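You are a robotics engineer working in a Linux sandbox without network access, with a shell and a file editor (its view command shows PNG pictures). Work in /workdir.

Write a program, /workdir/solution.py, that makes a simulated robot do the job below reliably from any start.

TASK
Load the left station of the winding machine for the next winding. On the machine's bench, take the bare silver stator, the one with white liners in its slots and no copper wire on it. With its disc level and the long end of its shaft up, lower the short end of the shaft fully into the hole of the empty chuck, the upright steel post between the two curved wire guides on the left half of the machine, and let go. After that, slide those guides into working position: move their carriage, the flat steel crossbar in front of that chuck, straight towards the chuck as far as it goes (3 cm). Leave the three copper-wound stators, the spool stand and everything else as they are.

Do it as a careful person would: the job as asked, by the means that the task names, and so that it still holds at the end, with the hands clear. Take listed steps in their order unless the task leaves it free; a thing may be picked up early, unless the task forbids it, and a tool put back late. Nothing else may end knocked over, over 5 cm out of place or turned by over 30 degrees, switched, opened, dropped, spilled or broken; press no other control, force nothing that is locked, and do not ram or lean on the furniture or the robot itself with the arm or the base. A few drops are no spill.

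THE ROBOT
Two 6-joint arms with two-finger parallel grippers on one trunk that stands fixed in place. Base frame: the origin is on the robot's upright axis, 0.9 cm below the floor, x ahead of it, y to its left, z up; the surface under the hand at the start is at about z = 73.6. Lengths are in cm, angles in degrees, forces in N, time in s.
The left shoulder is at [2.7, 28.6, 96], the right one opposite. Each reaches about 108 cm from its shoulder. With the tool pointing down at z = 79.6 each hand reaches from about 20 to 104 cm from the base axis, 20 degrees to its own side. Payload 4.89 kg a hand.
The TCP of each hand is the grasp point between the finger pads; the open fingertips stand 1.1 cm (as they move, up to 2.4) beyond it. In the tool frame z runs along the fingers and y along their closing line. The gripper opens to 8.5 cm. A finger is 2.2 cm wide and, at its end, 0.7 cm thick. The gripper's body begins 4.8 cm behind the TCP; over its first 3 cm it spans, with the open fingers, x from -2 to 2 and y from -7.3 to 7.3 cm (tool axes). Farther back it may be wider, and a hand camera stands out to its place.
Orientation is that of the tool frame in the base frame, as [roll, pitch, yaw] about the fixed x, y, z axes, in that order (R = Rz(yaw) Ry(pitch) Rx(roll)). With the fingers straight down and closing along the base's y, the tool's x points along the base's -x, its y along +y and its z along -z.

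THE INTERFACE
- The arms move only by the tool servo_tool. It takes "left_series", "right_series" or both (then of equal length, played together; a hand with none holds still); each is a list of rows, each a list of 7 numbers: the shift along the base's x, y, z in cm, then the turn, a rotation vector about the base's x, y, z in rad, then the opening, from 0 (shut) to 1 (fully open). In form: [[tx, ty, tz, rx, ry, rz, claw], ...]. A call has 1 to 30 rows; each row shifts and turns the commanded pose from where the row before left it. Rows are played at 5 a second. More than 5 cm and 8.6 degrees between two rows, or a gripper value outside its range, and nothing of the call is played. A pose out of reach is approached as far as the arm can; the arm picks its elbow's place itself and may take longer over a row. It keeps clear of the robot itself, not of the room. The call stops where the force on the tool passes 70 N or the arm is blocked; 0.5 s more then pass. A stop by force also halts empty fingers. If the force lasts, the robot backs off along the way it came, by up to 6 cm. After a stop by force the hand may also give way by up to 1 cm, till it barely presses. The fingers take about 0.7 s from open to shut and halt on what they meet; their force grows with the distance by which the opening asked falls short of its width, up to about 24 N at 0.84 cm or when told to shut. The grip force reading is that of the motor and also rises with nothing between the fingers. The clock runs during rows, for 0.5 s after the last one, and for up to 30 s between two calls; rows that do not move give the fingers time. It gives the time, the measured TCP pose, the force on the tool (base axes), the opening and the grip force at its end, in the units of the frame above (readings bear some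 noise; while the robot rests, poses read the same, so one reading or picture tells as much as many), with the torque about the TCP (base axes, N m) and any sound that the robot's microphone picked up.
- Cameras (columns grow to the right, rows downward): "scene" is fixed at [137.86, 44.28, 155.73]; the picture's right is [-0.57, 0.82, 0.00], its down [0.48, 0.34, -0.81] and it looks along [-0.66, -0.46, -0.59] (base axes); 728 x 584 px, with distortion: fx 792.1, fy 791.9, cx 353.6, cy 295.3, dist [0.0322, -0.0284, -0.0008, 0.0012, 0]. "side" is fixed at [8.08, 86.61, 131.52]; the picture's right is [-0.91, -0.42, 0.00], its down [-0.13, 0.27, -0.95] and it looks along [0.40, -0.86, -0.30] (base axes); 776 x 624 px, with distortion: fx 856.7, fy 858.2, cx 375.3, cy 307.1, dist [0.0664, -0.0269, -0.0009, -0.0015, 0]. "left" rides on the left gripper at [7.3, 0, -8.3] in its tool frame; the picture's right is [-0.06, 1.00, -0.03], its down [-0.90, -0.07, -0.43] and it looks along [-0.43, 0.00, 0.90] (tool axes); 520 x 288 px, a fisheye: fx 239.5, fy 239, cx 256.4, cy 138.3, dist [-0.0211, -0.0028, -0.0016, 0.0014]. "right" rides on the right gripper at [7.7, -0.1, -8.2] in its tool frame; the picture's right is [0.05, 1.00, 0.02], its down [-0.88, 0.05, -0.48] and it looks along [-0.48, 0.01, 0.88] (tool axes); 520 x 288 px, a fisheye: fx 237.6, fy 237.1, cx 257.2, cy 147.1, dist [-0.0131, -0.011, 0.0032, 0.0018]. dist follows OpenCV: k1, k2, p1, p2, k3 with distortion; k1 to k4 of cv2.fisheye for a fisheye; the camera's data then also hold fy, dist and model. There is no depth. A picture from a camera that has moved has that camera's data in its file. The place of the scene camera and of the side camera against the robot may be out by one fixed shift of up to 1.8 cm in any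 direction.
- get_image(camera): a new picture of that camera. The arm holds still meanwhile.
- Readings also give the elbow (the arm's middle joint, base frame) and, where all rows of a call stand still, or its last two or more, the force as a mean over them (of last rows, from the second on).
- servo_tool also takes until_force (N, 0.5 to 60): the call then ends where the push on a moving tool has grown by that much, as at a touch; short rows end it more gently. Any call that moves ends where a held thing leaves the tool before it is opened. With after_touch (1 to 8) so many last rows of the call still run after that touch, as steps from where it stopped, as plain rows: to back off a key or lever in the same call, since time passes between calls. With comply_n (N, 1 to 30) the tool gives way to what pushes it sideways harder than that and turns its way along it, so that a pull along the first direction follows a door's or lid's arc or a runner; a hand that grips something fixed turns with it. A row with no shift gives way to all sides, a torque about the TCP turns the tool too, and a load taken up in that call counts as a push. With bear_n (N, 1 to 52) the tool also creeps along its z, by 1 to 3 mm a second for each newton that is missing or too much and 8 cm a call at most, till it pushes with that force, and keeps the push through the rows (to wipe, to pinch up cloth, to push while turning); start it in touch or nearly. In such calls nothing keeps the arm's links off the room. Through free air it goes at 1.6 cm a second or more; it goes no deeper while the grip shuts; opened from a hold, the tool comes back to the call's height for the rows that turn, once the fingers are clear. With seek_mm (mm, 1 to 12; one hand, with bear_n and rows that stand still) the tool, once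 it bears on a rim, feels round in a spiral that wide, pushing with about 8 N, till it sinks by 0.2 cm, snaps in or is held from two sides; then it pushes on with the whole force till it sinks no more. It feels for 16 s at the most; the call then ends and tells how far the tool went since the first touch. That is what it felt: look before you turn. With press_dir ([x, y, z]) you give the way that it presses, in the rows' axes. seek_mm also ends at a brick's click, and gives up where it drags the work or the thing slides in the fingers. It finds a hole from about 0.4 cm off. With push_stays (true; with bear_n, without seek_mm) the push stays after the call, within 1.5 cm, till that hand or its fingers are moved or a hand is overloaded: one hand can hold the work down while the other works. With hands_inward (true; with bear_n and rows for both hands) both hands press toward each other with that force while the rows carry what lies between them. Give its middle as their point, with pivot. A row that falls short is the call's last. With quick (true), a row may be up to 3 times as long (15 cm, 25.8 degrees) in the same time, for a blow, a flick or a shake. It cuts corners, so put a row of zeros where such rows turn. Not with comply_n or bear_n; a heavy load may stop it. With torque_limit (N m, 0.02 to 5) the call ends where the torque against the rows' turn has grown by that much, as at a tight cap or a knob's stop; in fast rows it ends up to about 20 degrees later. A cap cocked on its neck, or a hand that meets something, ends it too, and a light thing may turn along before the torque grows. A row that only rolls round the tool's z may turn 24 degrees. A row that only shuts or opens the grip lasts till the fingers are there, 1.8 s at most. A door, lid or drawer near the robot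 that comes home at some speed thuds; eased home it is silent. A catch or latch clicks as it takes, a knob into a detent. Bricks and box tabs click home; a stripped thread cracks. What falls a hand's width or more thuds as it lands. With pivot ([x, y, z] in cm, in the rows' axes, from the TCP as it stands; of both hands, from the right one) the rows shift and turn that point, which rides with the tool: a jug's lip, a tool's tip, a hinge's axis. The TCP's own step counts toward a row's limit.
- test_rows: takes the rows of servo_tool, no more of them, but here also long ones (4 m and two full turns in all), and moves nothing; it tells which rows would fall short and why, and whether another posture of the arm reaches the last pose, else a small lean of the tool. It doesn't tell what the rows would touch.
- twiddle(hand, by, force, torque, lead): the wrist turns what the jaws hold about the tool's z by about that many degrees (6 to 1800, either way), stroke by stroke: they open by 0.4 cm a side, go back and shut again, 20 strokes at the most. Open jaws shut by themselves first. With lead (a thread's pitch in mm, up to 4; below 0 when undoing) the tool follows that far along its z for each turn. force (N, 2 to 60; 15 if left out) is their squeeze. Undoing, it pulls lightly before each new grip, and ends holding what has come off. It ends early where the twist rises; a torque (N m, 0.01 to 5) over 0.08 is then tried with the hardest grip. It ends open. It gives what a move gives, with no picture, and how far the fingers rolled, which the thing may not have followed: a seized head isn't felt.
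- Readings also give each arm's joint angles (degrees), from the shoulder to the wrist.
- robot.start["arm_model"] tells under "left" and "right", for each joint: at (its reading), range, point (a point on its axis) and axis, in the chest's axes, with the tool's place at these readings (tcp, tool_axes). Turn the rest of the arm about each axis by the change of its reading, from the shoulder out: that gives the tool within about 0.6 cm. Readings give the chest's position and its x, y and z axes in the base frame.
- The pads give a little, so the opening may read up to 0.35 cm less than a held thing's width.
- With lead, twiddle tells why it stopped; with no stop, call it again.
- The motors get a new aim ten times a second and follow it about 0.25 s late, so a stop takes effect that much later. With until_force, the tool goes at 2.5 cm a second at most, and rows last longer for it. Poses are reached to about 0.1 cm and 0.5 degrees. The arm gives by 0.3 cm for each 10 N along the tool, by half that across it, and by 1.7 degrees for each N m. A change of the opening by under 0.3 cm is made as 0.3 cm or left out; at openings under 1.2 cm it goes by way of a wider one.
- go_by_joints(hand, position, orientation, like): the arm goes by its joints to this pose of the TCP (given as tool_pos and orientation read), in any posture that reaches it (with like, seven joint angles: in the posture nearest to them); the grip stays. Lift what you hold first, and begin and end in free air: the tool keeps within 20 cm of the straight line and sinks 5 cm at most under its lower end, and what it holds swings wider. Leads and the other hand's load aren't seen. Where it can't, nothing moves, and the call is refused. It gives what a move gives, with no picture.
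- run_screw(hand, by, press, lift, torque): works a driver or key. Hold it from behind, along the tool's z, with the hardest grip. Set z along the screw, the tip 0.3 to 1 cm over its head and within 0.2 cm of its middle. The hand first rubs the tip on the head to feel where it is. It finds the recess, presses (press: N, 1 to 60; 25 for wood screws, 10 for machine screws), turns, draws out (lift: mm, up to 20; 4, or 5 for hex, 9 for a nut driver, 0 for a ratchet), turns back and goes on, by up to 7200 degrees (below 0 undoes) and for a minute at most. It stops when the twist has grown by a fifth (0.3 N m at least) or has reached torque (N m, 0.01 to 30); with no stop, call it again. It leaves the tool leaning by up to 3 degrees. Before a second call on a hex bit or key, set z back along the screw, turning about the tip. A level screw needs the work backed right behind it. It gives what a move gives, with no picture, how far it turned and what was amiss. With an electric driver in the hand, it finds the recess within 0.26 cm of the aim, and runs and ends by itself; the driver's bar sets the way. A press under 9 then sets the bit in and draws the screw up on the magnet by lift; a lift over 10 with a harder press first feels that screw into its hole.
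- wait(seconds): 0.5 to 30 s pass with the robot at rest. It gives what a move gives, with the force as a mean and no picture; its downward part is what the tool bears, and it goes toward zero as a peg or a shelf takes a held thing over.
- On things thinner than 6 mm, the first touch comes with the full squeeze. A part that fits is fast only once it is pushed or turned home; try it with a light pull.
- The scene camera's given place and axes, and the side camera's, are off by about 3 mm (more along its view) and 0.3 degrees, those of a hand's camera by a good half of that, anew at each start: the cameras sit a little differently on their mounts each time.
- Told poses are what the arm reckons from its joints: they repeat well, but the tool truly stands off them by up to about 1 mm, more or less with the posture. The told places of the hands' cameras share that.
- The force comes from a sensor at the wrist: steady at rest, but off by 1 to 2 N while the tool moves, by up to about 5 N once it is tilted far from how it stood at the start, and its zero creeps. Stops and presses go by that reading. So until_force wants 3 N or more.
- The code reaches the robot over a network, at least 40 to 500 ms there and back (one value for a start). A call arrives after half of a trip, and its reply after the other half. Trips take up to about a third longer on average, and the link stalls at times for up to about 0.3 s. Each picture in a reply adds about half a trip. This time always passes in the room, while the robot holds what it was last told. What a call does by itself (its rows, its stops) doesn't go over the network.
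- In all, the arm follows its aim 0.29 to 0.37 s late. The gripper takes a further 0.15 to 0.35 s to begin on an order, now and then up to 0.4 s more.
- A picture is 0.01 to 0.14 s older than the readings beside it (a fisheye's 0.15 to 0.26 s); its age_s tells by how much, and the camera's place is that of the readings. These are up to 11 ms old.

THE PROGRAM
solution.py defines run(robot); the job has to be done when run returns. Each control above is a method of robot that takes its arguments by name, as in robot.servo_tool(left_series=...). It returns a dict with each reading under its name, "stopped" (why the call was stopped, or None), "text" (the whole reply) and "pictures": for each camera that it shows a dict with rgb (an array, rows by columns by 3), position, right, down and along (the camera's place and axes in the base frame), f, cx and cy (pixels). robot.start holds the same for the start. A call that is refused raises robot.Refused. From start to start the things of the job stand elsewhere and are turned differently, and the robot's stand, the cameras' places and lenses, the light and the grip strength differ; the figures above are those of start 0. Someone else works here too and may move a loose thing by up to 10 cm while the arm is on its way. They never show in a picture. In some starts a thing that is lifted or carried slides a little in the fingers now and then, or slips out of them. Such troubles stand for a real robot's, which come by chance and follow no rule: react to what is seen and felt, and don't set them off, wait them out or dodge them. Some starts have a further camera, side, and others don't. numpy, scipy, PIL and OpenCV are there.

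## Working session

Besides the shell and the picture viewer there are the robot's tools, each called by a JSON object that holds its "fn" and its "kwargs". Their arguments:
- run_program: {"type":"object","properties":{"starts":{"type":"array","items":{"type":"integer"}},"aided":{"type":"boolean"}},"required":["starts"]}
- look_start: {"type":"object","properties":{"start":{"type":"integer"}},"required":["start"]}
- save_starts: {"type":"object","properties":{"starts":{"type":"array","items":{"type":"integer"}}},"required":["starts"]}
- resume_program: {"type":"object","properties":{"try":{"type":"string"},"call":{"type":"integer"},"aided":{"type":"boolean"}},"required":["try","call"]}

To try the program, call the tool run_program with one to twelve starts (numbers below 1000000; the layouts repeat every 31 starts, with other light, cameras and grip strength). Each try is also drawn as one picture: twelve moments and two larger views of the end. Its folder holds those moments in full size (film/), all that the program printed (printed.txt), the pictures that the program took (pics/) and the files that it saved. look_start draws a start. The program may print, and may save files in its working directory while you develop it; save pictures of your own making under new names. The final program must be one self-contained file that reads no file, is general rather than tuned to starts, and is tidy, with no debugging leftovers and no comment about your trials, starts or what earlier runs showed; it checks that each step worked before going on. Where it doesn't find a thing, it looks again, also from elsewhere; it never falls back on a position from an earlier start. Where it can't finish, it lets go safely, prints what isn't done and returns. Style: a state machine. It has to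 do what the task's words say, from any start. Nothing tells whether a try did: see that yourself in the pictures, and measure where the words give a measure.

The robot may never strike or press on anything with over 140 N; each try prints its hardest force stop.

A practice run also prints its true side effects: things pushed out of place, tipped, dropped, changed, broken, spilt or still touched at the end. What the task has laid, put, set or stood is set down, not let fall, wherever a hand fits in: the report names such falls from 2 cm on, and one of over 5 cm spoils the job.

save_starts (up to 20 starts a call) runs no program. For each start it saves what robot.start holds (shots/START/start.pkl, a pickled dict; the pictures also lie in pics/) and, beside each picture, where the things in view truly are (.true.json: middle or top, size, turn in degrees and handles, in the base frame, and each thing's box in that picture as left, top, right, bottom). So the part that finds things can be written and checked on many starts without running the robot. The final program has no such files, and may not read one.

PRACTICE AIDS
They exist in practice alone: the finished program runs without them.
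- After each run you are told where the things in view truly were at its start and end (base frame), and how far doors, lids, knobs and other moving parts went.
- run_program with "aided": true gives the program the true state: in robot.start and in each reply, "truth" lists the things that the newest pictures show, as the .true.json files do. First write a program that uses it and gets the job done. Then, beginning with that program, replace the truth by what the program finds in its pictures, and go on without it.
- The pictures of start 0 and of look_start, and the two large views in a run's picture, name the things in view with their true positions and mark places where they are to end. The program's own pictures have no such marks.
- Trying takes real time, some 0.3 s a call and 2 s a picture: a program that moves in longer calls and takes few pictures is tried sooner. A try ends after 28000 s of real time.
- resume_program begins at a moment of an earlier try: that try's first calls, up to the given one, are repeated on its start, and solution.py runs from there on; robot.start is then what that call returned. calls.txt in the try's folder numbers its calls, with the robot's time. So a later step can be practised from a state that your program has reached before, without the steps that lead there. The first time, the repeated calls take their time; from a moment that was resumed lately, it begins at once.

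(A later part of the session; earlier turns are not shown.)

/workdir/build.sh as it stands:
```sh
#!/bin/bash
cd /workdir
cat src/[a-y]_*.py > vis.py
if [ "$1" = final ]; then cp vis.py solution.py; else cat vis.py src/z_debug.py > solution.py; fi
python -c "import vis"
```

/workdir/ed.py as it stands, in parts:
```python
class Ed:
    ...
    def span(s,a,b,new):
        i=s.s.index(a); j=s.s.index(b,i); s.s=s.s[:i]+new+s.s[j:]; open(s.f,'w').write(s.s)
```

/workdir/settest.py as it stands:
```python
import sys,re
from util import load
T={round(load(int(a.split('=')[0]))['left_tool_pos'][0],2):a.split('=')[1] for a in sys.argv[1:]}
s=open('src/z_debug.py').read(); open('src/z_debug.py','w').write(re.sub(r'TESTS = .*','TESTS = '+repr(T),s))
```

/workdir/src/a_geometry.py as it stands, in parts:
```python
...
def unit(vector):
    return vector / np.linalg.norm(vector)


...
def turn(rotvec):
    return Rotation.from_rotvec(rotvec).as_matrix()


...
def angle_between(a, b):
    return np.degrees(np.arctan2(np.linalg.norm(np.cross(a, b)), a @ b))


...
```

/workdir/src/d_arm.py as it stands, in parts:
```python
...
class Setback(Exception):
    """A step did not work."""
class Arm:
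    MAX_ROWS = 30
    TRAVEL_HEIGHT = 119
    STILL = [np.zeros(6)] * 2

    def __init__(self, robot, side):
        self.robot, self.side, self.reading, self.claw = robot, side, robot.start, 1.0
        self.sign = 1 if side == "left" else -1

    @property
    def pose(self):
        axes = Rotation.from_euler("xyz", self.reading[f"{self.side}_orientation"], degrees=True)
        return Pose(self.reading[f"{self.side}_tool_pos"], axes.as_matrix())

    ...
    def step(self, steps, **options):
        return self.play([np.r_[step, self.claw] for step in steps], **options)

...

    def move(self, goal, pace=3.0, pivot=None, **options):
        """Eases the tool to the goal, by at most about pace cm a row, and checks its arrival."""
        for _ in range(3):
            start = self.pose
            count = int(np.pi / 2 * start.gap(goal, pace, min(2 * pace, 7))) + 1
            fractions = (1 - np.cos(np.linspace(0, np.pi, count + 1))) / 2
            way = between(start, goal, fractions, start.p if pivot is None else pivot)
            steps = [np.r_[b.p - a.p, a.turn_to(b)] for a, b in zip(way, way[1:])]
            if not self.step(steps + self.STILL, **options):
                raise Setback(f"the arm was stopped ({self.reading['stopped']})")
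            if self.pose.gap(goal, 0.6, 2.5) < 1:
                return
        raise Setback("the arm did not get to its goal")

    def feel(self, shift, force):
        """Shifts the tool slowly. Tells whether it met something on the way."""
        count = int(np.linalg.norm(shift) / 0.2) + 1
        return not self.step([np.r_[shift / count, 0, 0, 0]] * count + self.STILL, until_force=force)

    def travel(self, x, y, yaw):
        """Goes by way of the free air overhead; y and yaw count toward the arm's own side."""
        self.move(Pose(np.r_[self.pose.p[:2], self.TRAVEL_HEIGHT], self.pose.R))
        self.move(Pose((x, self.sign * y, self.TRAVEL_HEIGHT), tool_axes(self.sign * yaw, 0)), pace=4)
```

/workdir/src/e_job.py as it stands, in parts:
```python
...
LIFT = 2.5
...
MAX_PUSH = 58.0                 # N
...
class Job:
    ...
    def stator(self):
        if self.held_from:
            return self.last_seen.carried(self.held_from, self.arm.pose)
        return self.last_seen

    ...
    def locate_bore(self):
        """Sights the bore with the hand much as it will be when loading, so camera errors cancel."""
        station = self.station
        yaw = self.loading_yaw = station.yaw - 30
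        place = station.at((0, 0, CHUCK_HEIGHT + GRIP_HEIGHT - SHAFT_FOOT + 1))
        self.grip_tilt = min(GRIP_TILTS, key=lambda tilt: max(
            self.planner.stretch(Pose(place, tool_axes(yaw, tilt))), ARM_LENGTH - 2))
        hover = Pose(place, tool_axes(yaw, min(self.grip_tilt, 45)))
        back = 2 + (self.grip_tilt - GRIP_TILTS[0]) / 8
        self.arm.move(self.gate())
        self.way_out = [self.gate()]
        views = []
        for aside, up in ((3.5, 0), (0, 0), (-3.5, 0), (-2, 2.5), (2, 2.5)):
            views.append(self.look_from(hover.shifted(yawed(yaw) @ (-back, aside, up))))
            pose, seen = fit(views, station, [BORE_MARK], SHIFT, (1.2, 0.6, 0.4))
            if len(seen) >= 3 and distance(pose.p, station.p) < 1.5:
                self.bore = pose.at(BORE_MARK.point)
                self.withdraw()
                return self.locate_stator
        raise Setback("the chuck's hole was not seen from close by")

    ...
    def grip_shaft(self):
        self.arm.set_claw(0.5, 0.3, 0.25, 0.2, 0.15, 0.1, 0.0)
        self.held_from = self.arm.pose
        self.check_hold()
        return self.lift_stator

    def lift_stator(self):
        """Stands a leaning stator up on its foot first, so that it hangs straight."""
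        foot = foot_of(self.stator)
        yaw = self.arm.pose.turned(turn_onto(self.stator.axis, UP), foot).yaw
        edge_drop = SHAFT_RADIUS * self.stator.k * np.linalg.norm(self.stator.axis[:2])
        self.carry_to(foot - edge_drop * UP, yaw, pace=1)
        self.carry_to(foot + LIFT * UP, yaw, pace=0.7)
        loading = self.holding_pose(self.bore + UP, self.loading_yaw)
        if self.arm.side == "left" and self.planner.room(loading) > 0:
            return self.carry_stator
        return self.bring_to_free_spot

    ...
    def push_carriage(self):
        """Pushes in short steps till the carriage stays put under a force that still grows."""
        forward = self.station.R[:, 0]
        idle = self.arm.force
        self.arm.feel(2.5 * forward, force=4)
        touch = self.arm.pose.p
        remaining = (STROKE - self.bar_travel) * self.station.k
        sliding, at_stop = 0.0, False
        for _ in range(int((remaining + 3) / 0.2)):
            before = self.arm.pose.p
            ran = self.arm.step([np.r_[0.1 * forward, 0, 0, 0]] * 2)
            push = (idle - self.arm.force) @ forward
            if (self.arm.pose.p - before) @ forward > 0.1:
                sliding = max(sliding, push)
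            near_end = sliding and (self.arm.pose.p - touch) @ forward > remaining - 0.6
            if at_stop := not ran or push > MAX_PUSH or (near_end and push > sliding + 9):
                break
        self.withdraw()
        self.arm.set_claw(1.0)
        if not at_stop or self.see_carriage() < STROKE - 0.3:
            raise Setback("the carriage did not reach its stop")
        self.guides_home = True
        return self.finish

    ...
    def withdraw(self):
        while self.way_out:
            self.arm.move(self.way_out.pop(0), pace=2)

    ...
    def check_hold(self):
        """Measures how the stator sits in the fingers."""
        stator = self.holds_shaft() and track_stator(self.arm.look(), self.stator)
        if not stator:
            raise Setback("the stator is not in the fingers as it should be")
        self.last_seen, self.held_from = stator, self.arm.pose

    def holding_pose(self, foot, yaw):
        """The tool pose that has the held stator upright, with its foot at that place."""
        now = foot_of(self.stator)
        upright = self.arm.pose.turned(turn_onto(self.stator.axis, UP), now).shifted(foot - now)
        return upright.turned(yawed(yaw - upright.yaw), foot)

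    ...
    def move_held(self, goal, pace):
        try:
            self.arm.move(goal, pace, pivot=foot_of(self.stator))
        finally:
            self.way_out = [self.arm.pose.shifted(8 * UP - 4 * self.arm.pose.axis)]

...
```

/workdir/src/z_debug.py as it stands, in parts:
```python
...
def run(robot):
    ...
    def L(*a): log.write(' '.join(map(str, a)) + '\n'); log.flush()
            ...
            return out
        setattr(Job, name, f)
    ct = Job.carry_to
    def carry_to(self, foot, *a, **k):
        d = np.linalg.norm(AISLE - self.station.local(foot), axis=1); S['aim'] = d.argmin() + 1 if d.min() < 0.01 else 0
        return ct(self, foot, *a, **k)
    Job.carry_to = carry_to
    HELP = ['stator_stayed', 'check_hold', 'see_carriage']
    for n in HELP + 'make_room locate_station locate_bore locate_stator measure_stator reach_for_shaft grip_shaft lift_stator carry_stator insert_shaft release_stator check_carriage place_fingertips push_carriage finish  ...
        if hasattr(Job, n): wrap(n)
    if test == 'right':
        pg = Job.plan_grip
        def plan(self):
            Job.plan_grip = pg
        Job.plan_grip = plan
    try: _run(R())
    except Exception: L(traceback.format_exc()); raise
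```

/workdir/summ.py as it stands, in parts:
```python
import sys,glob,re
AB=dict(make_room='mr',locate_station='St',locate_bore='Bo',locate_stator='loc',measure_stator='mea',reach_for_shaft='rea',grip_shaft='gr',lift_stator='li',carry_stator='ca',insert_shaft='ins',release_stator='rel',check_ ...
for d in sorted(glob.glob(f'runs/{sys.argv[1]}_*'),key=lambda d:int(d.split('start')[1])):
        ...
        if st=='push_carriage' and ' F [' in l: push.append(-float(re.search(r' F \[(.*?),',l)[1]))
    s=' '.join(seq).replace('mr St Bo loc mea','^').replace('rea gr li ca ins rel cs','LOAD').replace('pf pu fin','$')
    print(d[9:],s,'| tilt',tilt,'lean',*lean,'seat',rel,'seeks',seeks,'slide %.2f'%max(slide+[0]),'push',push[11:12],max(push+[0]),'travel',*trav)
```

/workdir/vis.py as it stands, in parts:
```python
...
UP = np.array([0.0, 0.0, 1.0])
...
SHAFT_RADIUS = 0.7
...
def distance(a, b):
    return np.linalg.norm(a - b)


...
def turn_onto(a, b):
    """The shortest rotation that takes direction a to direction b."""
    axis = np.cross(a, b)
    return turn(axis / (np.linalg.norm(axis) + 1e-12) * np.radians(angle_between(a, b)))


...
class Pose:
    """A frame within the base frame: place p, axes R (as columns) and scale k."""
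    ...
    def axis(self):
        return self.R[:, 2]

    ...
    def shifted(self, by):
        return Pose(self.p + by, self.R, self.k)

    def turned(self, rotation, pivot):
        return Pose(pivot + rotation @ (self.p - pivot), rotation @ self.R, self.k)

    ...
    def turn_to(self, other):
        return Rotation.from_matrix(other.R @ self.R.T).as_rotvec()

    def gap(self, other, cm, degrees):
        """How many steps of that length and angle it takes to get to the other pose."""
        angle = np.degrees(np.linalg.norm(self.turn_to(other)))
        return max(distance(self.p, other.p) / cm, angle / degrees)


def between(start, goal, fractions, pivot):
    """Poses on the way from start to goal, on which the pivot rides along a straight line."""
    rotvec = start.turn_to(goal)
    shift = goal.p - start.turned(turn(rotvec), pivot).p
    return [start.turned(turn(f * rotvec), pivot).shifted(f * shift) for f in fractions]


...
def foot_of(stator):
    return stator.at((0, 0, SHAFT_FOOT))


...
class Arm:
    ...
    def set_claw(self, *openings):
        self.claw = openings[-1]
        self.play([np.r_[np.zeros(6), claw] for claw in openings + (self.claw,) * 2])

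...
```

```bash
cd /workdir && python summ.py 012; for s in 10 18 2; do echo == $s; awk '/TEST DROP/{p=1} /STATE carry|STATE release/{p=0} p' runs/012_start$s/log.txt | grep -E "^(=|EXC)" | cut -c1-170 | head -16; done; python - <<'E'
import cv2,numpy as np,glob,re
ims=[]
for s in (10,18,2):
    d=f'runs/012_start{s}/'; L=open(d+'log.txt').read().splitlines(); fs=sorted(glob.glob(d+'pics/*left.png'))
    i=[k for k,l in enumerate(L) if 'TEST DROP' in l][0]
    ps=[int(l.split()[-1]) for l in L[i:] if ' pic ' in l]
    ims.append(cv2.imread(fs[ps[0]]))
ims.append(cv2.resize(cv2.imread(sorted(glob.glob('runs/012_start18/film/*.png'))[-1]),(520,288)))
cv2.imwrite('/tmp/m.png',np.vstack([np.hstack(ims[:2]),np.hstack(ims[2:])]))
E
```

```text
start2 ^ rea gr li ca !the arm was stopped (TEST DROP)')! RECOVER BRING_TO_FREE_SPOT SET_DOWN RECOVER loc mea LOAD $ | tilt 35 lean 0.1 0.4 seat [ 0.07  0.09 -2.66] seeks 1 slide 0.55 push [41.8] 52.6 travel 0.05 2.96
start10 ^ rea gr li ca !the arm was stopped (TEST DROP)')! RECOVER loc mea rea gr li !the arm did not get to its goal')! RECOVER BRING_TO_FREE_SPOT SET_DOWN RECOVER loc mea rea loc mea LOAD $ | tilt 35 lean 0.2 18.1 0.0 26.4 seat [-0.    0.03 -2.75] seeks 0 slide 0.19 push [26.2] 39.0 travel 0.76 2.98
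start18 ^ rea gr li ca !the arm was stopped (TEST DROP)')! RECOVER loc CHANGE_HANDS !the arm did not get to its goal')! RECOVER CHANGE_HANDS mr !the arm did not get to its goal')! RECOVER loc CHANGE_HANDS !the arm did not get to its goal')! RECOVER CHANGE_HANDS mr !the arm did not get to its goal')! RECOVER loc CHANGE_HANDS !the arm did not get to its goal')! GIVE_UP SET_DOWN | tilt 35 lean 0.4 seat  seeks 0 slide 0.17 push [] 0 travel
== 10
EXC carry_stator Setback('the arm was stopped (TEST DROP)')
= locate_stator foot [-18.13   8.95   0.1 ] lean 17.6 k 1.098 inhand [-2.91 -1.9  33.08] 13.4 yaw -9 tobore [-20.03   9.36  -7.59] err [-0.14  0.12  0.1 ]
= measure_stator foot [-18.12   9.     0.29] lean 18.1 k 1.096 inhand [-2.14 -0.88 13.58] 27.0 yaw -9 tobore [-20.02   9.41  -7.37] err [-0.15  0.11  0.3 ]
= stator_stayed foot [-18.11   9.01   0.11] lean 17.4 k 1.096 inhand [0.04 0.09 8.75] 35.3 yaw -36 tobore [-20.01   9.43  -7.57] err [-0.08  0.17  0.12]
= stator_stayed foot [-18.15   9.04   0.11] lean 17.5 k 1.096 inhand [ 0.06  0.03 -0.03] 35.0 yaw -36 tobore [-20.05   9.45  -7.58] err [-0.13  0.19  0.11]
= check_hold foot [-18.13   9.05   0.11] lean 17.1 k 1.096 inhand [ 0.04  0.15 -0.02] 34.4 yaw -36 tobore [-20.04   9.47  -7.57] err [-0.1   0.21  0.13]
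EXC lift_stator Setback('the arm did not get to its goal')
= locate_stator foot [-42.31  -4.4   -0.13] lean 0.7 k 1.098 inhand [-6.72 -0.25 22.12] 10.4 yaw -9 tobore [-46.32  -5.78  -7.84] err [-0.04  0.11  0.07]
= measure_stator foot [-42.4   -4.33   0.14] lean 0.0 k 1.091 inhand [-3.61 -0.05 13.01] 9.9 yaw -9 tobore [-46.42  -5.7   -7.54] err [-0.1   0.11  0.32]
= stator_stayed foot [-42.4   -4.33   0.14] lean 0.0 k 1.091 inhand [-0.08  0.07  8.56] 35.1 yaw -49 tobore [-46.42  -5.7   -7.54] err [10.9  -3.29  0.72]
= locate_stator foot [-49.8   -1.66   0.2 ] lean 26.6 k 1.098 inhand [ 6.9   1.74 25.56] 36.6 yaw -9 tobore [-54.59  -2.92  -7.47] err [-0.1   0.15  0.13]
= measure_stator foot [-49.92  -1.65   0.48] lean 26.4 k 1.089 inhand [-1.16  0.11 14.01] 36.4 yaw -9 tobore [-54.72  -2.92  -7.17] err [-0.08  0.17  0.39]
= stator_stayed foot [-49.76  -1.68   0.38] lean 26.4 k 1.089 inhand [0.14 0.04 8.67] 34.8 yaw -126 tobore [-54.55  -2.94  -7.28] err [0.2  0.16 0.28]
= stator_stayed foot [-49.77  -1.61   0.4 ] lean 26.4 k 1.089 inhand [ 0.   -0.03 -0.06] 34.9 yaw -126 tobore [-54.57  -2.87  -7.26] err [0.28 0.13 0.3 ]
= check_hold foot [-49.74  -1.68   0.36] lean 26.2 k 1.089 inhand [-0.07  0.16  0.02] 35.5 yaw -127 tobore [-54.53  -2.94  -7.3 ] err [0.22 0.19 0.27]
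= check_hold foot [-49.72  -1.74   0.03] lean 0.1 k 1.089 inhand [-0.11  0.16 -0.01] 35.6 yaw -124 tobore [-54.51  -3.01  -7.66] err [0.3  0.11 0.19]
== 18
EXC carry_stator Setback('the arm was stopped (TEST DROP)')
= locate_stator foot [-8.43  4.4  11.57] lean 0.1 k 0.991 inhand [-16.18  -3.54   8.88] 10.0 yaw -15 tobore [-8.1   5.08  4.32] err [-2.49  4.84 11.01]
EXC change_hands Setback('the arm did not get to its goal')
EXC make_room Setback('the arm did not get to its goal')
= locate_stator foot [-8.43  4.4  11.57] lean 0.1 k 0.991 inhand [-16.2   -3.57   8.85] 9.9 yaw -15 tobore [-8.1   5.08  4.32] err [-2.49  4.84 11.01]
EXC change_hands Setback('the arm did not get to its goal')
EXC make_room Setback('the arm did not get to its goal')
= locate_stator foot [-8.43  4.4  11.57] lean 0.1 k 0.991 inhand [-16.31  -3.48   8.82] 10.2 yaw -15 tobore [-8.1   5.08  4.32] err [-2.49  4.84 11.01]
EXC change_hands Setback('the arm did not get to its goal')
== 2
EXC carry_stator Setback('the arm was stopped (TEST DROP)')
= locate_stator foot [-42.91  -4.3   -0.04] lean 1.0 k 1.020 inhand [-6.41 -0.16 25.55] 10.6 yaw -10 tobore [-43.55  -4.6   -7.5 ] err [-0.04  0.05 -0.04]
= measure_stator foot [-43.    -4.28   0.3 ] lean 0.4 k 1.014 inhand [-3.6  -0.11 13.38] 10.1 yaw -10 tobore [-43.64  -4.58  -7.15] err [-0.1  -0.01  0.27]
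= stator_stayed foot [-43.05  -4.     0.14] lean 0.4 k 1.014 inhand [0.24 0.03 8.56] 35.0 yaw -89 tobore [-43.69  -4.3   -7.31] err [-0.14  0.26  0.11]
= stator_stayed foot [-43.06  -4.06   0.15] lean 0.3 k 1.014 inhand [-0.07 -0.06  0.02] 34.6 yaw -89 tobore [-43.7   -4.35  -7.31] err [-0.14  0.21  0.11]
= check_hold foot [-43.04  -4.06   0.16] lean 0.9 k 1.014 inhand [ 0.01 -0.1  -0.03] 35.3 yaw -89 tobore [-43.68  -4.36  -7.29] err [-0.08  0.19  0.13]
= check_hold foot [-43.05  -4.07   0.16] lean 0.1 k 1.014 inhand [ 0.04 -0.12 -0.04] 35.3 yaw -89 tobore [-43.69  -4.37  -7.3 ] err [-0.1   0.21  0.12]
= check_hold foot [-43.19  -3.98   2.65] lean 0.4 k 1.014 inhand [ 0.04 -0.09 -0.05] 35.3 yaw -89 tobore [-43.84  -4.27  -4.75] err [-0.11  0.21  0.17]
```

View /tmp/m.png

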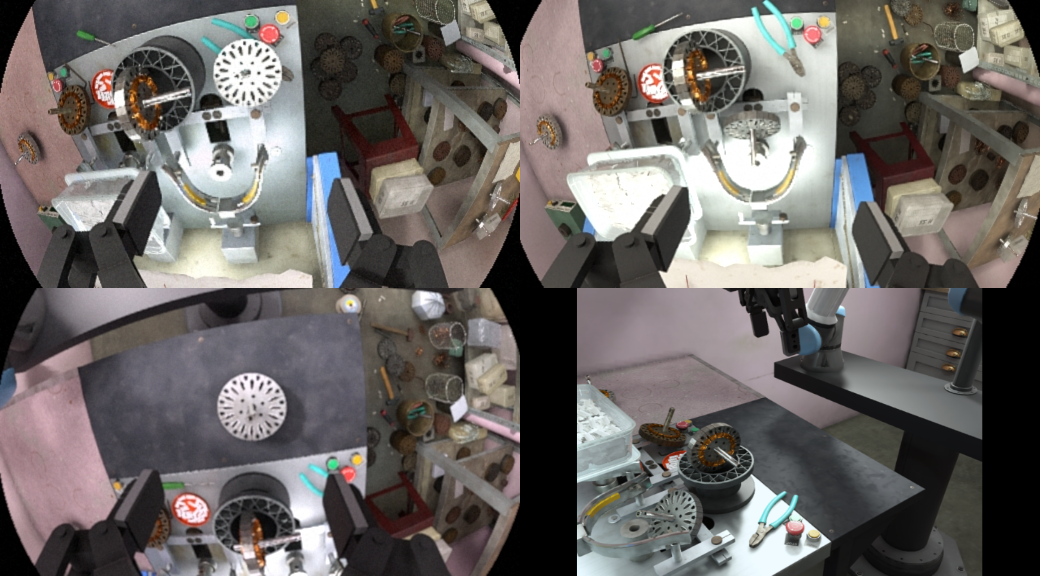

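```bash
cd /workdir && awk '/TEST DROP/{p=1} /STATE set_down/{p=0} p' runs/012_start10/log.txt | awk '/STATE lift/{p=1} p' | cut -c1-150; echo; awk '/TEST DROP/{p=1} /EXC make_room/{exit} p' runs/012_start18/log.txt | grep -v ' pic ' | cut -c1-260
```

```text
STATE lift_stator
  #65 t142.5 16 [3.   0.92 0.27]  -> [75.37, 7.76, 90.91] F [-18.3, -1.5, 21.2] w 1.43  
  #66 t144.1 4 [ 0.46  0.08 -1.15]  -> [75.67, 7.74, 90.95] F [-25.3, -3.1, 40.2] w 1.43  
  #67 t145.7 4 [ 0.16  0.1  -1.19]  -> [75.98, 7.74, 90.83] F [-26.4, -5.3, 57.2] w 1.49  
EXC lift_stator Setback('the arm did not get to its goal')
STATE recover
STATE bring_to_free_spot
  #68 t148.5 10 [0.42 0.01 9.6 ]  -> [76.96, 8.05, 97.0] F [0.4, 0.1, -15.8] w 1.43  
  #69 t150.3 5 [-0.56 -0.3   3.43]  -> [76.34, 7.76, 100.47] F [0.6, 1.3, -15.6] w 1.43  
  #70 t152.5 7 [-4.73 -0.06 -3.46]  -> [71.69, 7.62, 96.97] F [0.3, 1.0, -15.1] w 1.43  
  #71 t155.9 13 [-12.09  -3.98  -1.61]  -> [59.58, 3.66, 95.37] F [0.9, 0.8, -15.3] w 1.43  
  #72 t159.7 15 [-10.77 -10.66  -2.75]  -> [48.79, -7.01, 92.63] F [0.8, 1.1, -15.4] w 1.43  

  #47 t96.0 13 [ 6.11 -5.14  0.02]  -> [83.69, -2.8, 93.82] F [1.2, -2.7, 2.6] w 0.0 TEST DROP 
EXC carry_stator Setback('the arm was stopped (TEST DROP)')
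STATE recover
  #48 t98.8 6 [0. 0. 0.]  -> [83.69, -2.8, 93.82] F [1.6, -2.8, 2.5] w 8.52  
  #49 t101.9 12 [-1.86  1.3  11.3 ]  -> [81.84, -1.5, 105.08] F [1.2, -2.4, 1.9] w 8.52  
  #50 t103.5 3 [0. 0. 0.]  -> [81.84, -1.5, 105.08] F [1.2, -2.3, 1.6] w 8.52  
STATE locate_stator
  #51 t106.7 12 [-7.22  1.32 10.69]  -> [74.6, -0.15, 115.8] F [-0.6, 0.3, 0.1] w 8.52  
  #53 t122.5 21 [-31.38 -10.86 -10.42]  -> [43.22, -11.07, 105.38] F [-0.9, 0.8, -0.3] w 8.52  
  #55 t134.8 12 [ -6.87 -17.67  -1.51]  -> [36.35, -28.7, 103.82] F [-0.4, -0.8, -0.5] w 8.52  
  #57 t150.2 22 [ 8.52 35.6   1.56]  -> [44.85, 6.85, 105.38] F [-1.3, 0.5, -1.0] w 8.52  
  #59 t164.1 19 [-10.69 -29.07  -0.  ]  -> [34.24, -22.22, 105.38] F [-1.3, 0.0, -1.5] w 8.52  
  #61 t179.0 20 [  5.15 -13.69  -4.88]  -> [39.35, -35.92, 100.51] F [1.0, -1.3, 0.4] w 8.52  
  #63 t194.2 10 [  2.33 -13.63  -5.  ]  -> [41.72, -49.47, 95.51] F [0.8, -1.8, 2.6] w 8.52  
  #65 t210.3 30 [14.54 49.3   9.87]  -> [56.21, -0.23, 105.34] F [-1.5, -0.3, -1.3] w 8.52  
  #67 t223.1 11 [14.54  4.75  0.04]  -> [70.76, 4.51, 105.36] F [-2.4, -0.6, -1.1] w 8.52  
= locate_stator foot [-8.43  4.4  11.57] lean 0.1 k 0.991 inhand [-16.18  -3.54   8.88] 10.0 yaw -15 tobore [-8.1   5.08  4.32] err [-2.49  4.84 11.01]
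STATE change_hands
  #69 t235.7 10 [ 0.    0.   13.64]  -> [70.72, 4.53, 116.21] F [-0.7, 0.8, -1.0] w 8.52  {'left hand out of reach, approached as far as the arm can': 'row 6 (row 6: joint 3 at its end (1 is at the shoulder); short by 0.8 cm and 0.0 degrees)'}
  #70 t236.7 4 [ 0.04 -0.02  2.79]  -> [70.58, 4.65, 116.54] F [-1.3, 0.7, -1.0] w 8.52  {'left hand out of reach, approached as far as the arm can': 'row 1 (row 1: joint 3 at its end (1 is at the shoulder); short by 1.1 cm and 0.0 degrees)'}
  #71 t237.6 4 [ 0.18 -0.14  2.46]  -> [70.52, 4.71, 116.76] F [-1.2, 0.3, -0.5] w 8.52  {'left hand out of reach, approached as far as the arm can': 'row 1 (row 1: joint 3 at its end (1 is at the shoulder); short by 1.0 cm and 0.0 degrees)'}
EXC change_hands Setback('the arm did not get to its goal')
STATE recover
  #72 t239.0 3 [0. 0. 0.]  -> [30.03, -67.94, 119.03] F [-0.4, 0.5, -0.2] w 8.52  
STATE change_hands
  #73 t240.3 3 [ 0.    0.   -0.03]  -> [30.03, -67.94, 119.03] F [-0.2, 0.8, 0.3] w 8.52  
  #74 t246.1 25 [19.97 52.94 -0.03]  -> [49.99, -15.06, 118.99] F [-0.1, 0.2, -0.7] w 8.52  
STATE make_room
  #75 t247.5 3 [0.   0.   0.01]  -> [49.99, -15.06, 118.99] F [-0.1, -0.1, -0.4] w 8.52  
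  #76 t253.2 25 [-19.99 -52.94   0.01]  -> [30.0, -67.98, 118.98] F [-0.1, 0.6, -0.1] w 8.52  
  #77 t254.2 4 [0.   0.   2.24]  -> [70.33, 4.68, 117.07] F [-1.4, 0.8, -0.7] w 8.52  {'left hand out of reach, approached as far as the arm can': 'row 1 (row 1: joint 3 at its end (1 is at the shoulder); short by 0.8 cm and 0.0 degrees)'}
  #78 t255.2 4 [0.19 0.03 1.93]  -> [70.27, 4.78, 117.35] F [-1.6, 1.0, -1.0] w 8.52  {'left hand out of reach, approached as far as the arm can': 'row 1 (row 1: joint 3 at its end (1 is at the shoulder); short by 0.7 cm and 0.0 degrees)'}
  #79 t256.1 3 [ 0.25 -0.07  1.65]  -> [70.21, 4.82, 117.59] F [-1.2, 0.8, -1.6] w 8.52  {'left hand out of reach, approached as far as the arm can': 'row 1 (row 1: joint 3 at its end (1 is at the shoulder); short by 1.5 cm and 0.0 degrees)'}
```

```bash
cd /workdir && cat ed.py && python - <<'E'
from ed import Ed
e=Ed('d_arm.py')
s=open('src/d_arm.py').read()
a=s.index('    def move(self'); b=s.index('    def feel(self')
s=s[:a]+'''    def glide(self, goal, pace=3.0, pivot=None, **options):
        """Eases the tool toward the goal, by at most about pace cm a row."""
        start = self.pose
        count = int(np.pi / 2 * start.gap(goal, pace, min(2 * pace, 7))) + 1
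        fractions = (1 - np.cos(np.linspace(0, np.pi, count + 1))) / 2
        way = between(start, goal, fractions, start.p if pivot is None else pivot)
        steps = [np.r_[b.p - a.p, a.turn_to(b)] for a, b in zip(way, way[1:])]
        return self.step(steps + self.STILL, **options)

    def move(self, goal, pace=3.0, **options):
        """Glides to the goal and checks the arrival. It does not insist against an obstacle."""
        idle = self.force
        for _ in range(3):
            if not self.glide(goal, pace, **options):
                raise Setback(f"the arm was stopped ({self.reading['stopped']})")
            if self.pose.gap(goal, 0.6, 2.5) < 1:
                return
            if distance(self.force, idle) > self.OBSTACLE_FORCE:
                raise Setback("the arm met an obstacle")
        raise Setback("the arm did not get to its goal")

'''+s[b:]
s=s.replace("    TRAVEL_HEIGHT = 119\n","    TRAVEL_HEIGHT = 119\n    OBSTACLE_FORCE = 20         # N, more than the stator weighs\n")
s=s.replace("self.move(Pose(np.r_[self.pose.p[:2], self.TRAVEL_HEIGHT], self.pose.R))","self.glide(Pose(np.r_[self.pose.p[:2], self.TRAVEL_HEIGHT], self.pose.R))")
open('src/d_arm.py','w').write(s)
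e=Ed('e_job.py')
s=open('src/e_job.py').read()
a=s.index('    def lift_stator(self'); b=s.index('        loading = self.holding_pose(self.bore + UP')
s=s[:a]+'''    def stand_up(self):
        """Stands a leaning stator on its foot, to hang straight. Where it catches, the hand rises."""
        foot = foot_of(self.stator)
        edge_drop = SHAFT_RADIUS * self.stator.k * np.linalg.norm(self.stator.axis[:2])
        upright = self.arm.pose.turned(turn_onto(self.stator.axis, UP), foot)
        stands = self.arm.glide(upright.shifted(-edge_drop * UP), pace=1, pivot=foot, until_force=12)
        if not stands:
            self.move_held(self.arm.pose.shifted(UP), pace=0.7)
        self.check_hold()
        return self.lift_stator if stands else self.stand_up

    def lift_stator(self):
        self.carry_to(foot_of(self.stator) + LIFT * UP, self.arm.pose.yaw, pace=0.7)
'''+s[b:]
s=s.replace('''        self.check_hold()
        return self.lift_stator

''','''        self.check_hold()
        return self.stand_up

''')
open('src/e_job.py','w').write(s)
e=Ed('z_debug.py'); e("grip_shaft lift_stator","grip_shaft stand_up lift_stator")
E
sed -i "s/grip_shaft='gr',/grip_shaft='gr',stand_up='su',/; s/'rea gr li ca ins rel cs'/'rea gr su li ca ins rel cs'/" summ.py; grep -n "way_out" src/e_job.py
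```

```text
class Ed:
    def __init__(s,f): s.f='/workdir/src/'+f; s.s=open(s.f).read()
    def __call__(s,a,b):
        assert s.s.count(a)==1,(a,s.s.count(a)); s.s=s.s.replace(a,b); open(s.f,'w').write(s.s)
    def span(s,a,b,new):
        i=s.s.index(a); j=s.s.index(b,i); s.s=s.s[:i]+new+s.s[j:]; open(s.f,'w').write(s.s)
61:        self.way_out = []       # tool poses that lead the empty hand back into free air
122:        self.way_out = [self.gate()]
163:        self.way_out = [above]
166:            self.way_out = [ready, above]
221:        self.way_out = [backed_off(self.arm.pose, UP)]
228:        self.way_out = [self.gate()]
249:        self.way_out = [high, self.gate()]
251:        self.way_out.insert(0, low)
297:                self.way_out = [ready, ready.shifted(6 * UP)]
363:        while self.way_out:
364:            self.arm.move(self.way_out.pop(0), pace=2)
417:            self.way_out = [self.arm.pose.shifted(8 * UP - 4 * self.arm.pose.axis)]
```

```bash
cd /workdir && python settest.py 10=drop3 11=drop4 && ./build.sh
```

```text
(no output)
```

{"fn": "run_program", "kwargs": {"starts": [10,11], "aided": true}}

```text
start 10: the program ran to its end; ended at 352 s after 170 calls; force stops 0; side effects: none; picture: runs/013_start10/film.png
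truly, at the start (base frame, cm): bare lined stator middle [39.1, -10.5, 85.7], turned -78.0 degrees; left chuck bore top [96.1, -1.7, 83.9], turned -89.0 degrees; left wire guide carriage middle [92.2, -1.8, 85.4], slid to 0.0 (shut 0.0, open 3.1); wound stator middle [73.4, -7.7, 93.8], turned 132.0 degrees; left emergency stop head middle [67.8, 12.4, 81.6], turned to -0.0 degrees (shut 0.0, open 45.0); left pause button middle [64.9, 15.2, 80.1], slid to -0.0 (shut 0.0, open 0.4); left emergency stop middle [67.8, 12.4, 81.1], slid to -0.0 (shut 0.0, open 0.5); left start button middle [65.1, 9.2, 80.1], slid to -0.0 (shut 0.0, open 0.4); small green screwdriver middle [60.8, -26.3, 79.8], turned 57.0 degrees; cutting pliers handle middle [72.4, 10.4, 79.6], turned to -0.0 degrees (shut 0.0, open -28.0); grey spool stand middle [73.6, -10.5, 84.3], turned -89.0 degrees; cutting pliers middle [73.7, 8.5, 79.7], turned 37.0 degrees; orange wedge dish middle [73.8, -27.1, 79.7], turned -89.0 degrees; long hex key middle [67.6, -38.4, 79.3], turned -141.0 degrees; slot liner middle [91.5, -22.2, 99.9], turned -75.0 degrees; right start button middle [65.4, -40.5, 80.1], slid to -0.0 (shut 0.0, open 0.4)
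truly, at the end (base frame, cm): bare lined stator middle [96.1, -1.6, 90.6], turned -31.0 degrees; left wire guide carriage middle [95.3, -1.7, 85.4], slid to 3.12 (shut 0.0, open 3.1); wound stator middle [73.4, -7.7, 93.8], turned 132.0 degrees; left emergency stop head middle [67.8, 12.4, 81.6], turned to -0.0 degrees (shut 0.0, open 45.0); left emergency stop middle [67.8, 12.4, 81.1], slid to -0.0 (shut 0.0, open 0.5); cutting pliers middle [73.0, 10.1, 79.7], turned 62.0 degrees; cutting pliers handle middle [70.7, 11.5, 79.6], turned to -3.2 degrees (shut 0.0, open -28.0); left start button middle [65.1, 9.2, 80.1], slid to -0.0 (shut 0.0, open 0.4); left pause button middle [64.9, 15.2, 80.1], slid to -0.0 (shut 0.0, open 0.4); grey spool stand middle [73.6, -10.5, 84.3], turned -89.0 degrees; left chuck screw middle [93.7, -1.7, 85.1], turned to -0.0 degrees (shut 0.0, open 360.0); left chuck middle [96.0, -1.7, 84.4], turned to -0.0 degrees (shut 0.0, open 360.0); slot liner middle [91.5, -22.2, 99.9], turned -75.0 degrees; slot liner middle [94.1, -21.5, 99.9], turned -69.0 degrees; slot liner middle [96.6, -21.6, 99.9], turned -86.0 degrees; slot liner middle [99.3, -21.5, 99.9], turned -73.0 degrees
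truly, parts that move: left wire guide carriage slides from 0 (shut) to 31 (open) mm: 0 at the start, 0 to 31.2 on the way, 31.2 at the end; left emergency stop head turns from 0 (shut) to 45 (open) degrees: -0 at the start, -0 to -0 on the way, -0 at the end; left pause button slides from 0 (shut) to 4 (open) mm: -0 at the start, -0 to -0 on the way, -0 at the end; left emergency stop slides from 0 (shut) to 5 (open) mm: -0 at the start, -0 to -0 on the way, -0 at the end; left start button slides from 0 (shut) to 4 (open) mm: -0 at the start, -0 to -0 on the way, -0 at the end; cutting pliers handle turns from 0 (shut) to -28 (open) degrees: -0 at the start, -3.2 to -0 on the way, -3.2 at the end; right start button slides from 0 (shut) to 4 (open) mm: -0 at the start, -0 to -0 on the way, -0 at the end; left chuck screw turns from 0 (shut) to 360 (open) degrees: 0 at the start, 0 to 0 on the way, -0 at the end
Not done: the wire guides are not confirmed in working position.
Reason: the arm met an obstacle.

start 11: the program ran to its end; ended at 1941 s after 320 calls; force stops 0; side effects: stator bare was dropped, not set down; picture: runs/013_start11/film.png
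truly, at the start (base frame, cm): bare lined stator middle [46.2, -8.1, 81.1], turned -101.0 degrees; left chuck bore top [92.2, 4.2, 79.4], turned -88.0 degrees; left wire guide carriage middle [88.6, 4.0, 80.7], slid to 0.0 (shut 0.0, open 2.9); wound stator middle [71.2, -1.9, 88.6], turned 134.0 degrees; left pause button middle [62.8, 19.2, 75.8], slid to -0.0 (shut 0.0, open 0.4); left emergency stop head middle [65.5, 16.6, 77.2], turned to -0.0 degrees (shut 0.0, open 45.0); left emergency stop middle [65.5, 16.6, 76.8], slid to -0.0 (shut 0.0, open 0.5); small green screwdriver middle [63.3, -17.7, 75.6], turned 101.0 degrees; right start button middle [64.5, -32.7, 75.8], slid to -0.0 (shut 0.0, open 0.4); right emergency stop head middle [67.1, -35.3, 77.2], turned to -0.0 degrees (shut 0.0, open 45.0); slot liner middle [89.0, -19.5, 94.3], turned -92.0 degrees; rusty wound stator middle [72.9, -31.5, 80.7], turned -156.0 degrees; slot liner middle [89.5, -24.9, 94.3], turned -88.0 degrees; slot liner middle [88.5, -15.1, 94.3], turned -74.0 degrees; left start button middle [63.1, 13.6, 75.8], slid to -0.0 (shut 0.0, open 0.4); long hex key middle [69.5, -29.5, 75.1], turned -177.0 degrees
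truly, at the end (base frame, cm): bare lined stator middle [86.4, 4.1, 81.3], turned -69.0 degrees; left chuck bore top [92.2, 4.2, 79.4], turned -88.0 degrees; left wire guide carriage middle [88.6, 4.0, 80.7], slid to 0.0 (shut 0.0, open 2.9); wound stator middle [71.2, -1.9, 88.6], turned 134.0 degrees; left emergency stop head middle [65.5, 16.6, 77.2], turned to -0.0 degrees (shut 0.0, open 45.0); left emergency stop middle [65.5, 16.6, 76.8], slid to -0.0 (shut 0.0, open 0.5); left start button middle [63.1, 13.6, 75.8], slid to -0.0 (shut 0.0, open 0.4); cutting pliers handle middle [66.5, 9.3, 75.4], turned to -0.0 degrees (shut 0.0, open -28.0); left pause button middle [62.8, 19.2, 75.8], slid to -0.0 (shut 0.0, open 0.4); cutting pliers middle [66.6, 7.3, 75.4], turned 3.0 degrees; grey spool stand middle [71.4, -4.6, 79.7], turned -88.0 degrees; left chuck screw middle [90.0, 4.1, 80.5], turned to 0.0 degrees (shut 0.0, open 360.0); slot liner middle [88.5, -15.1, 94.3], turned -74.0 degrees; slot liner middle [90.9, -14.5, 94.3], turned -68.0 degrees; left chuck middle [92.1, 4.2, 79.8], turned to -0.0 degrees (shut 0.0, open 360.0); slot liner middle [93.2, -14.4, 94.3], turned -85.0 degrees
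truly, parts that move: left wire guide carriage slides from 0 (shut) to 29 (open) mm: 0 at the start, 0 to 0 on the way, 0 at the end; left pause button slides from 0 (shut) to 4 (open) mm: -0 at the start, -0 to -0 on the way, -0 at the end; left emergency stop head turns from 0 (shut) to 45 (open) degrees: -0 at the start, -0 to -0 on the way, -0 at the end; left emergency stop slides from 0 (shut) to 5 (open) mm: -0 at the start, -0 to -0 on the way, -0 at the end; right start button slides from 0 (shut) to 4 (open) mm: -0 at the start, -0 to -0 on the way, -0 at the end; right emergency stop head turns from 0 (shut) to 45 (open) degrees: -0 at the start, -0 to -0 on the way, -0 at the end; left start button slides from 0 (shut) to 4 (open) mm: -0 at the start, -0 to -0 on the way, -0 at the end; cutting pliers handle turns from 0 (shut) to -28 (open) degrees: -0 at the start, -0 to -0 on the way, -0 at the end
Not done: the bare stator is not seated in the left chuck.
Not done: the wire guides are not confirmed in working position.
Reason: the bare stator was not found.
```

```bash
cd /workdir && python summ.py 013; awk '/TEST DROP/{p=1} /STATE carry/{p=0} p' runs/013_start10/log.txt | awk '/STATE stand/{p=1} p' | grep -v ' pic ' | cut -c1-170; awk '/TEST DROP/{p=1} /STATE carry|STATE release/{p=0} p' runs/013_start11/log.txt | grep -E "^(=|EXC)" | cut -c1-170 | head -8
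```

```text
start10 ^ rea gr su li ca !the arm was stopped (TEST DROP)')! RECOVER loc mea rea gr su su su li ca ins rel cs pf pu !the arm met an obstacle')! RECOVER pf pu !the arm met an obstacle')! RECOVER !the arm met an obstacle')! RECOVER pf pu !the arm met an obstacle')! RECOVER !the arm met an obstacle')! GIVE_UP SET_DOWN | tilt 35 lean 0.1 18.0 seat [ 0.08  0.06 -2.89] seeks 0 slide 0.16 push [26.1] 64.6 travel 0.10 2.93 2.95
start11 ^ rea loc mea rea gr su li ca !the arm was stopped (TEST DROP)')! RECOVER loc CHANGE_HANDS mr loc !the bare stator was not found')! RECOVER CHANGE_HANDS mr loc CHANGE_HANDS mr loc !the bare stator was not found')! RECOVER CHANGE_HANDS mr loc CHANGE_HANDS mr loc !the bare stator was not found')! RECOVER CHANGE_HANDS mr loc CHANGE_HANDS mr loc !the bare stator was not found')! RECOVER CHANGE_HANDS mr loc CHANGE_HANDS mr loc !the bare stator was not found')! GIVE_UP SET_DOWN | tilt 35 lean 0.2 26.5 seat  seeks 0 slide 0.10 push [] 0 travel
STATE stand_up
  #65 t140.3 16 [3.16 0.12 0.27] {'until_force': 12} -> [74.23, 8.86, 90.16] F [-1.7, 1.2, -3.6] w 1.43 stopped in row 8 (left hand): the force on the tool changed by as 
  #66 t142.3 5 [0. 0. 1.]  -> [74.26, 8.86, 91.11] F [0.6, 1.7, -16.6] w 1.43  
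= check_hold foot [-17.48   9.93   1.3 ] lean 12.1 k 1.095 inhand [0.02 0.1  0.04] 34.7 yaw -35 tobore [-19.34  10.46  -6.27] err [-0.15  0.25  0.12]
STATE stand_up
  #68 t145.6 12 [2.23 0.05 0.09] {'until_force': 12} -> [76.27, 8.95, 91.65] F [0.1, 0.9, -14.2] w 1.43 stopped in row 11 (left hand): the force on the tool changed by as
  #69 t147.3 5 [0. 0. 1.]  -> [76.33, 8.93, 92.61] F [0.5, 0.7, -15.6] w 1.43  
= check_hold foot [-17.24   9.94   2.47] lean 2.5 k 1.095 inhand [ 0.05  0.1  -0.  ] 34.5 yaw -36 tobore [-19.08  10.47  -4.99] err [-0.07  0.22  0.14]
STATE stand_up
  #71 t149.3 4 [ 0.46 -0.03 -0.02] {'until_force': 12} -> [76.76, 8.92, 92.61] F [0.3, 0.9, -16.0] w 1.43  
= check_hold foot [-17.29   9.93   2.47] lean 0.3 k 1.095 inhand [ 0.01  0.11 -0.  ] 34.5 yaw -36 tobore [-19.13  10.46  -4.98] err [-0.1   0.21  0.15]
STATE lift_stator
  #73 t152.1 8 [-0.05 -0.03  2.5 ]  -> [76.75, 8.83, 95.1] F [0.2, 0.9, -15.6] w 1.43  
= check_hold foot [-17.31   9.86   4.72] lean 0.3 k 1.095 inhand [0.04 0.12 0.01] 34.5 yaw -36 tobore [-19.15  10.38  -2.52] err [-0.12  0.23  0.12]
EXC carry_stator Setback('the arm was stopped (TEST DROP)')
= locate_stator foot [-8.46  4.38 11.51] lean 0.1 k 1.024 inhand [-16.4   -3.72   8.48] 9.9 yaw -8 tobore [-8.95  4.07  4.58] err [-3.05  4.07 11.62]
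EXC locate_stator Setback('the bare stator was not found')
= locate_stator foot [-8.46  4.38 11.51] lean 0.1 k 1.024 inhand [-16.35  -3.65   8.42] 10.0 yaw -8 tobore [-8.95  4.07  4.58] err [-3.05  4.07 11.62]
EXC locate_stator Setback('the bare stator was not found')
= locate_stator foot [-8.46  4.38 11.51] lean 0.1 k 1.024 inhand [-16.37  -3.6    8.39] 10.0 yaw -8 tobore [-8.95  4.07  4.58] err [-3.05  4.07 11.62]
EXC locate_stator Setback('the bare stator was not found')
= locate_stator foot [-8.46  4.38 11.51] lean 0.1 k 1.024 inhand [-16.35  -3.7    8.44] 9.8 yaw -8 tobore [-8.95  4.07  4.58] err [-3.05  4.07 11.62]
```

```bash
cd /workdir && python - <<'E'
from ed import Ed
e=Ed('d_arm.py')
e("        idle = self.force\n        for _ in range(3):","        for _ in range(3):")
e("if distance(self.force, idle) > self.OBSTACLE_FORCE:","if self.force @ unit(self.pose.p - goal.p) > self.OBSTACLE_FORCE:")
e=Ed('a_geometry.py')
e("return vector / np.linalg.norm(vector)","return vector / (np.linalg.norm(vector) + 1e-12)")
e("""    axis = np.cross(a, b)
    return turn(axis / (np.linalg.norm(axis) + 1e-12) * np.radians(angle_between(a, b)))""","""    return turn(unit(np.cross(a, b)) * np.radians(angle_between(a, b)))""")
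E
awk '/STATE push_carriage/{p=1} p' runs/013_start10/log.txt | grep -v ' pic ' | cut -c1-110 | sed -n '14,60p'; python settest.py; ./build.sh
```

```text
  #113 t225.7 2 [0.2 0.  0. ]  -> [82.86, 2.69, 82.2] F [-26.2, 5.7, 4.1] w 0.0  
  #114 t226.8 2 [0.2 0.  0. ]  -> [83.09, 2.65, 82.2] F [-26.0, 6.6, 3.7] w 0.0  
  #115 t228.0 2 [0.2 0.  0. ]  -> [83.25, 2.66, 82.19] F [-25.7, 6.2, 4.0] w 0.0  
  #116 t229.2 2 [0.2 0.  0. ]  -> [83.5, 2.68, 82.19] F [-25.9, 6.1, 4.5] w 0.0  
  #117 t230.4 2 [0.2 0.  0. ]  -> [83.63, 2.66, 82.2] F [-25.8, 6.1, 4.4] w 0.0  
  #118 t231.6 2 [0.2 0.  0. ]  -> [83.88, 2.67, 82.21] F [-26.6, 6.6, 4.2] w 0.0  
  #119 t232.8 2 [0.2 0.  0. ]  -> [84.0, 2.67, 82.21] F [-26.0, 6.6, 3.5] w 0.0  
  #120 t234.0 2 [0.2 0.  0. ]  -> [84.24, 2.69, 82.21] F [-26.5, 6.7, 4.0] w 0.0  
  #121 t235.2 2 [0.2 0.  0. ]  -> [84.36, 2.69, 82.21] F [-30.2, 7.3, 4.1] w 0.0  
  #122 t236.4 2 [0.2 0.  0. ]  -> [84.37, 2.69, 82.21] F [-35.3, 8.1, 4.9] w 0.0  
  #123 t237.6 2 [0.2 0.  0. ]  -> [84.38, 2.69, 82.22] F [-44.1, 9.8, 6.2] w 0.0  
  #124 t239.6 6 [-3.78 -0.    1.24]  -> [81.94, 2.65, 83.38] F [0.6, 1.0, 0.6] w 0.0  
EXC push_carriage Setback('the arm met an obstacle')
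STATE recover
  #125 t243.6 16 [-1.34  0.04 17.61]  -> [80.55, 2.64, 101.01] F [1.0, 0.8, 0.0] w 0.0  
  #126 t249.6 26 [-6.76  6.37 11.11]  -> [73.73, 9.0, 112.1] F [0.0, 0.3, -0.2] w 0.0  
  #127 t252.0 3 [0. 0. 0.]  -> [73.73, 9.0, 112.1] F [-0.1, 0.0, -0.2] w 8.53  
STATE place_fingertips
  #128 t254.6 9 [ 8.92 -5.32 -5.46]  -> [82.61, 3.66, 106.67] F [0.1, 0.2, -0.2] w 8.53  
= travel 2.93 3.12
  #130 t257.6 3 [0. 0. 0.]  -> [82.61, 3.67, 106.69] F [0.2, 0.3, -0.1] w 0.0  
  #131 t262.2 19 [ 1.1  -0.93 -5.7 ]  -> [83.79, 2.75, 101.0] F [0.4, 0.6, 0.6] w 0.0  
  #132 t270.8 21 [ -0.08  -0.01 -17.54] {'until_force': 8} -> [83.66, 2.72, 83.4] F [0.0, 0.4, 1.1] w 0.0  
  #133 t273.9 18 [ 0.  0. -3.] {'until_force': 4} -> [83.67, 2.73, 81.73] F [0.9, 0.8, 1.2] w 0.0 stopped in r
  #134 t275.4 4 [0.   0.   0.45]  -> [83.65, 2.71, 82.11] F [0.6, 1.2, 0.2] w 0.0  
STATE push_carriage
  #135 t277.3 15 [2.5  0.04 0.  ] {'until_force': 4} -> [84.32, 2.75, 82.14] F [0.6, 1.2, 0.1] w 0.0 stopped i
  #136 t278.5 2 [0.2 0.  0. ]  -> [84.32, 2.74, 82.14] F [-4.4, 2.1, 0.7] w 0.0  
  #137 t279.7 2 [0.2 0.  0. ]  -> [84.33, 2.74, 82.14] F [-13.8, 3.3, 1.7] w 0.0  
  #138 t280.9 2 [0.2 0.  0. ]  -> [84.34, 2.73, 82.15] F [-18.2, 4.3, 3.0] w 0.0  
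  #139 t282.1 2 [0.2 0.  0. ]  -> [84.35, 2.73, 82.16] F [-26.8, 5.5, 4.0] w 0.0  
  #140 t283.2 2 [0.2 0.  0. ]  -> [84.35, 2.73, 82.16] F [-31.9, 6.5, 4.9] w 0.0  
  #141 t284.4 2 [0.2 0.  0. ]  -> [84.36, 2.73, 82.17] F [-36.9, 7.3, 5.6] w 0.0  
  #142 t285.6 2 [0.2 0.  0. ]  -> [84.37, 2.73, 82.17] F [-46.4, 9.0, 6.6] w 0.0  
  #143 t286.8 2 [0.2 0.  0. ]  -> [84.37, 2.73, 82.18] F [-50.6, 9.8, 7.7] w 0.0  
  #144 t288.0 2 [0.2 0.  0. ]  -> [84.39, 2.73, 82.19] F [-55.2, 10.1, 8.3] w 0.0  
  #145 t289.2 2 [0.2 0.  0. ]  -> [84.4, 2.73, 82.2] F [-64.2, 11.8, 10.1] w 0.0  
  #146 t290.8 4 [-0.69  0.01  1.26]  -> [84.35, 2.71, 82.15] F [-37.1, 4.2, -15.6] w 0.0  
EXC push_carriage Setback('the arm met an obstacle')
STATE recover
  #147 t295.0 17 [-0.64  0.03 18.84]  -> [85.06, 2.76, 102.25] F [0.4, 1.2, -0.8] w 0.0  
EXC recover Setback('the arm met an obstacle')
STATE recover
  #148 t301.0 26 [-11.27   6.25   9.87]  -> [73.8, 9.02, 112.12] F [0.7, 0.8, -0.9] w 0.0  
  #149 t303.2 3 [0. 0. 0.]  -> [73.77, 8.99, 112.11] F [0.4, 0.9, -0.5] w 8.53  
STATE place_fingertips
  #150 t305.8 9 [ 8.88 -5.31 -5.47]  -> [82.61, 3.72, 106.65] F [-0.4, 0.6, 0.2] w 8.53  
```

```bash
cd /workdir && python - <<'E'
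from ed import Ed
e=Ed('e_job.py')
e.span("        sliding, at_stop = 0.0, False\n","        self.withdraw()\n        self.arm.set_claw(1.0)\n        if not at_stop","""        sliding, ordered, at_stop = 0.0, 0.0, False
        while not at_stop and ordered < remaining + 3:
            before = self.arm.pose.p
            ran = self.arm.step([np.r_[0.1 * forward, 0, 0, 0]] * 2)
            ordered += 0.2
            push = (idle - self.arm.force) @ forward
            if (self.arm.pose.p - before) @ forward > 0.1:
                sliding = max(sliding, push)
            near_end = sliding and (self.arm.pose.p - touch) @ forward > remaining - 0.6
            at_stop = not ran or push > MAX_PUSH or (near_end and push > sliding + 9)
        self.arm.glide(self.arm.pose.shifted(-ordered * forward), pace=1.5)
""")
E
./build.sh
```

```text
(no output)
```

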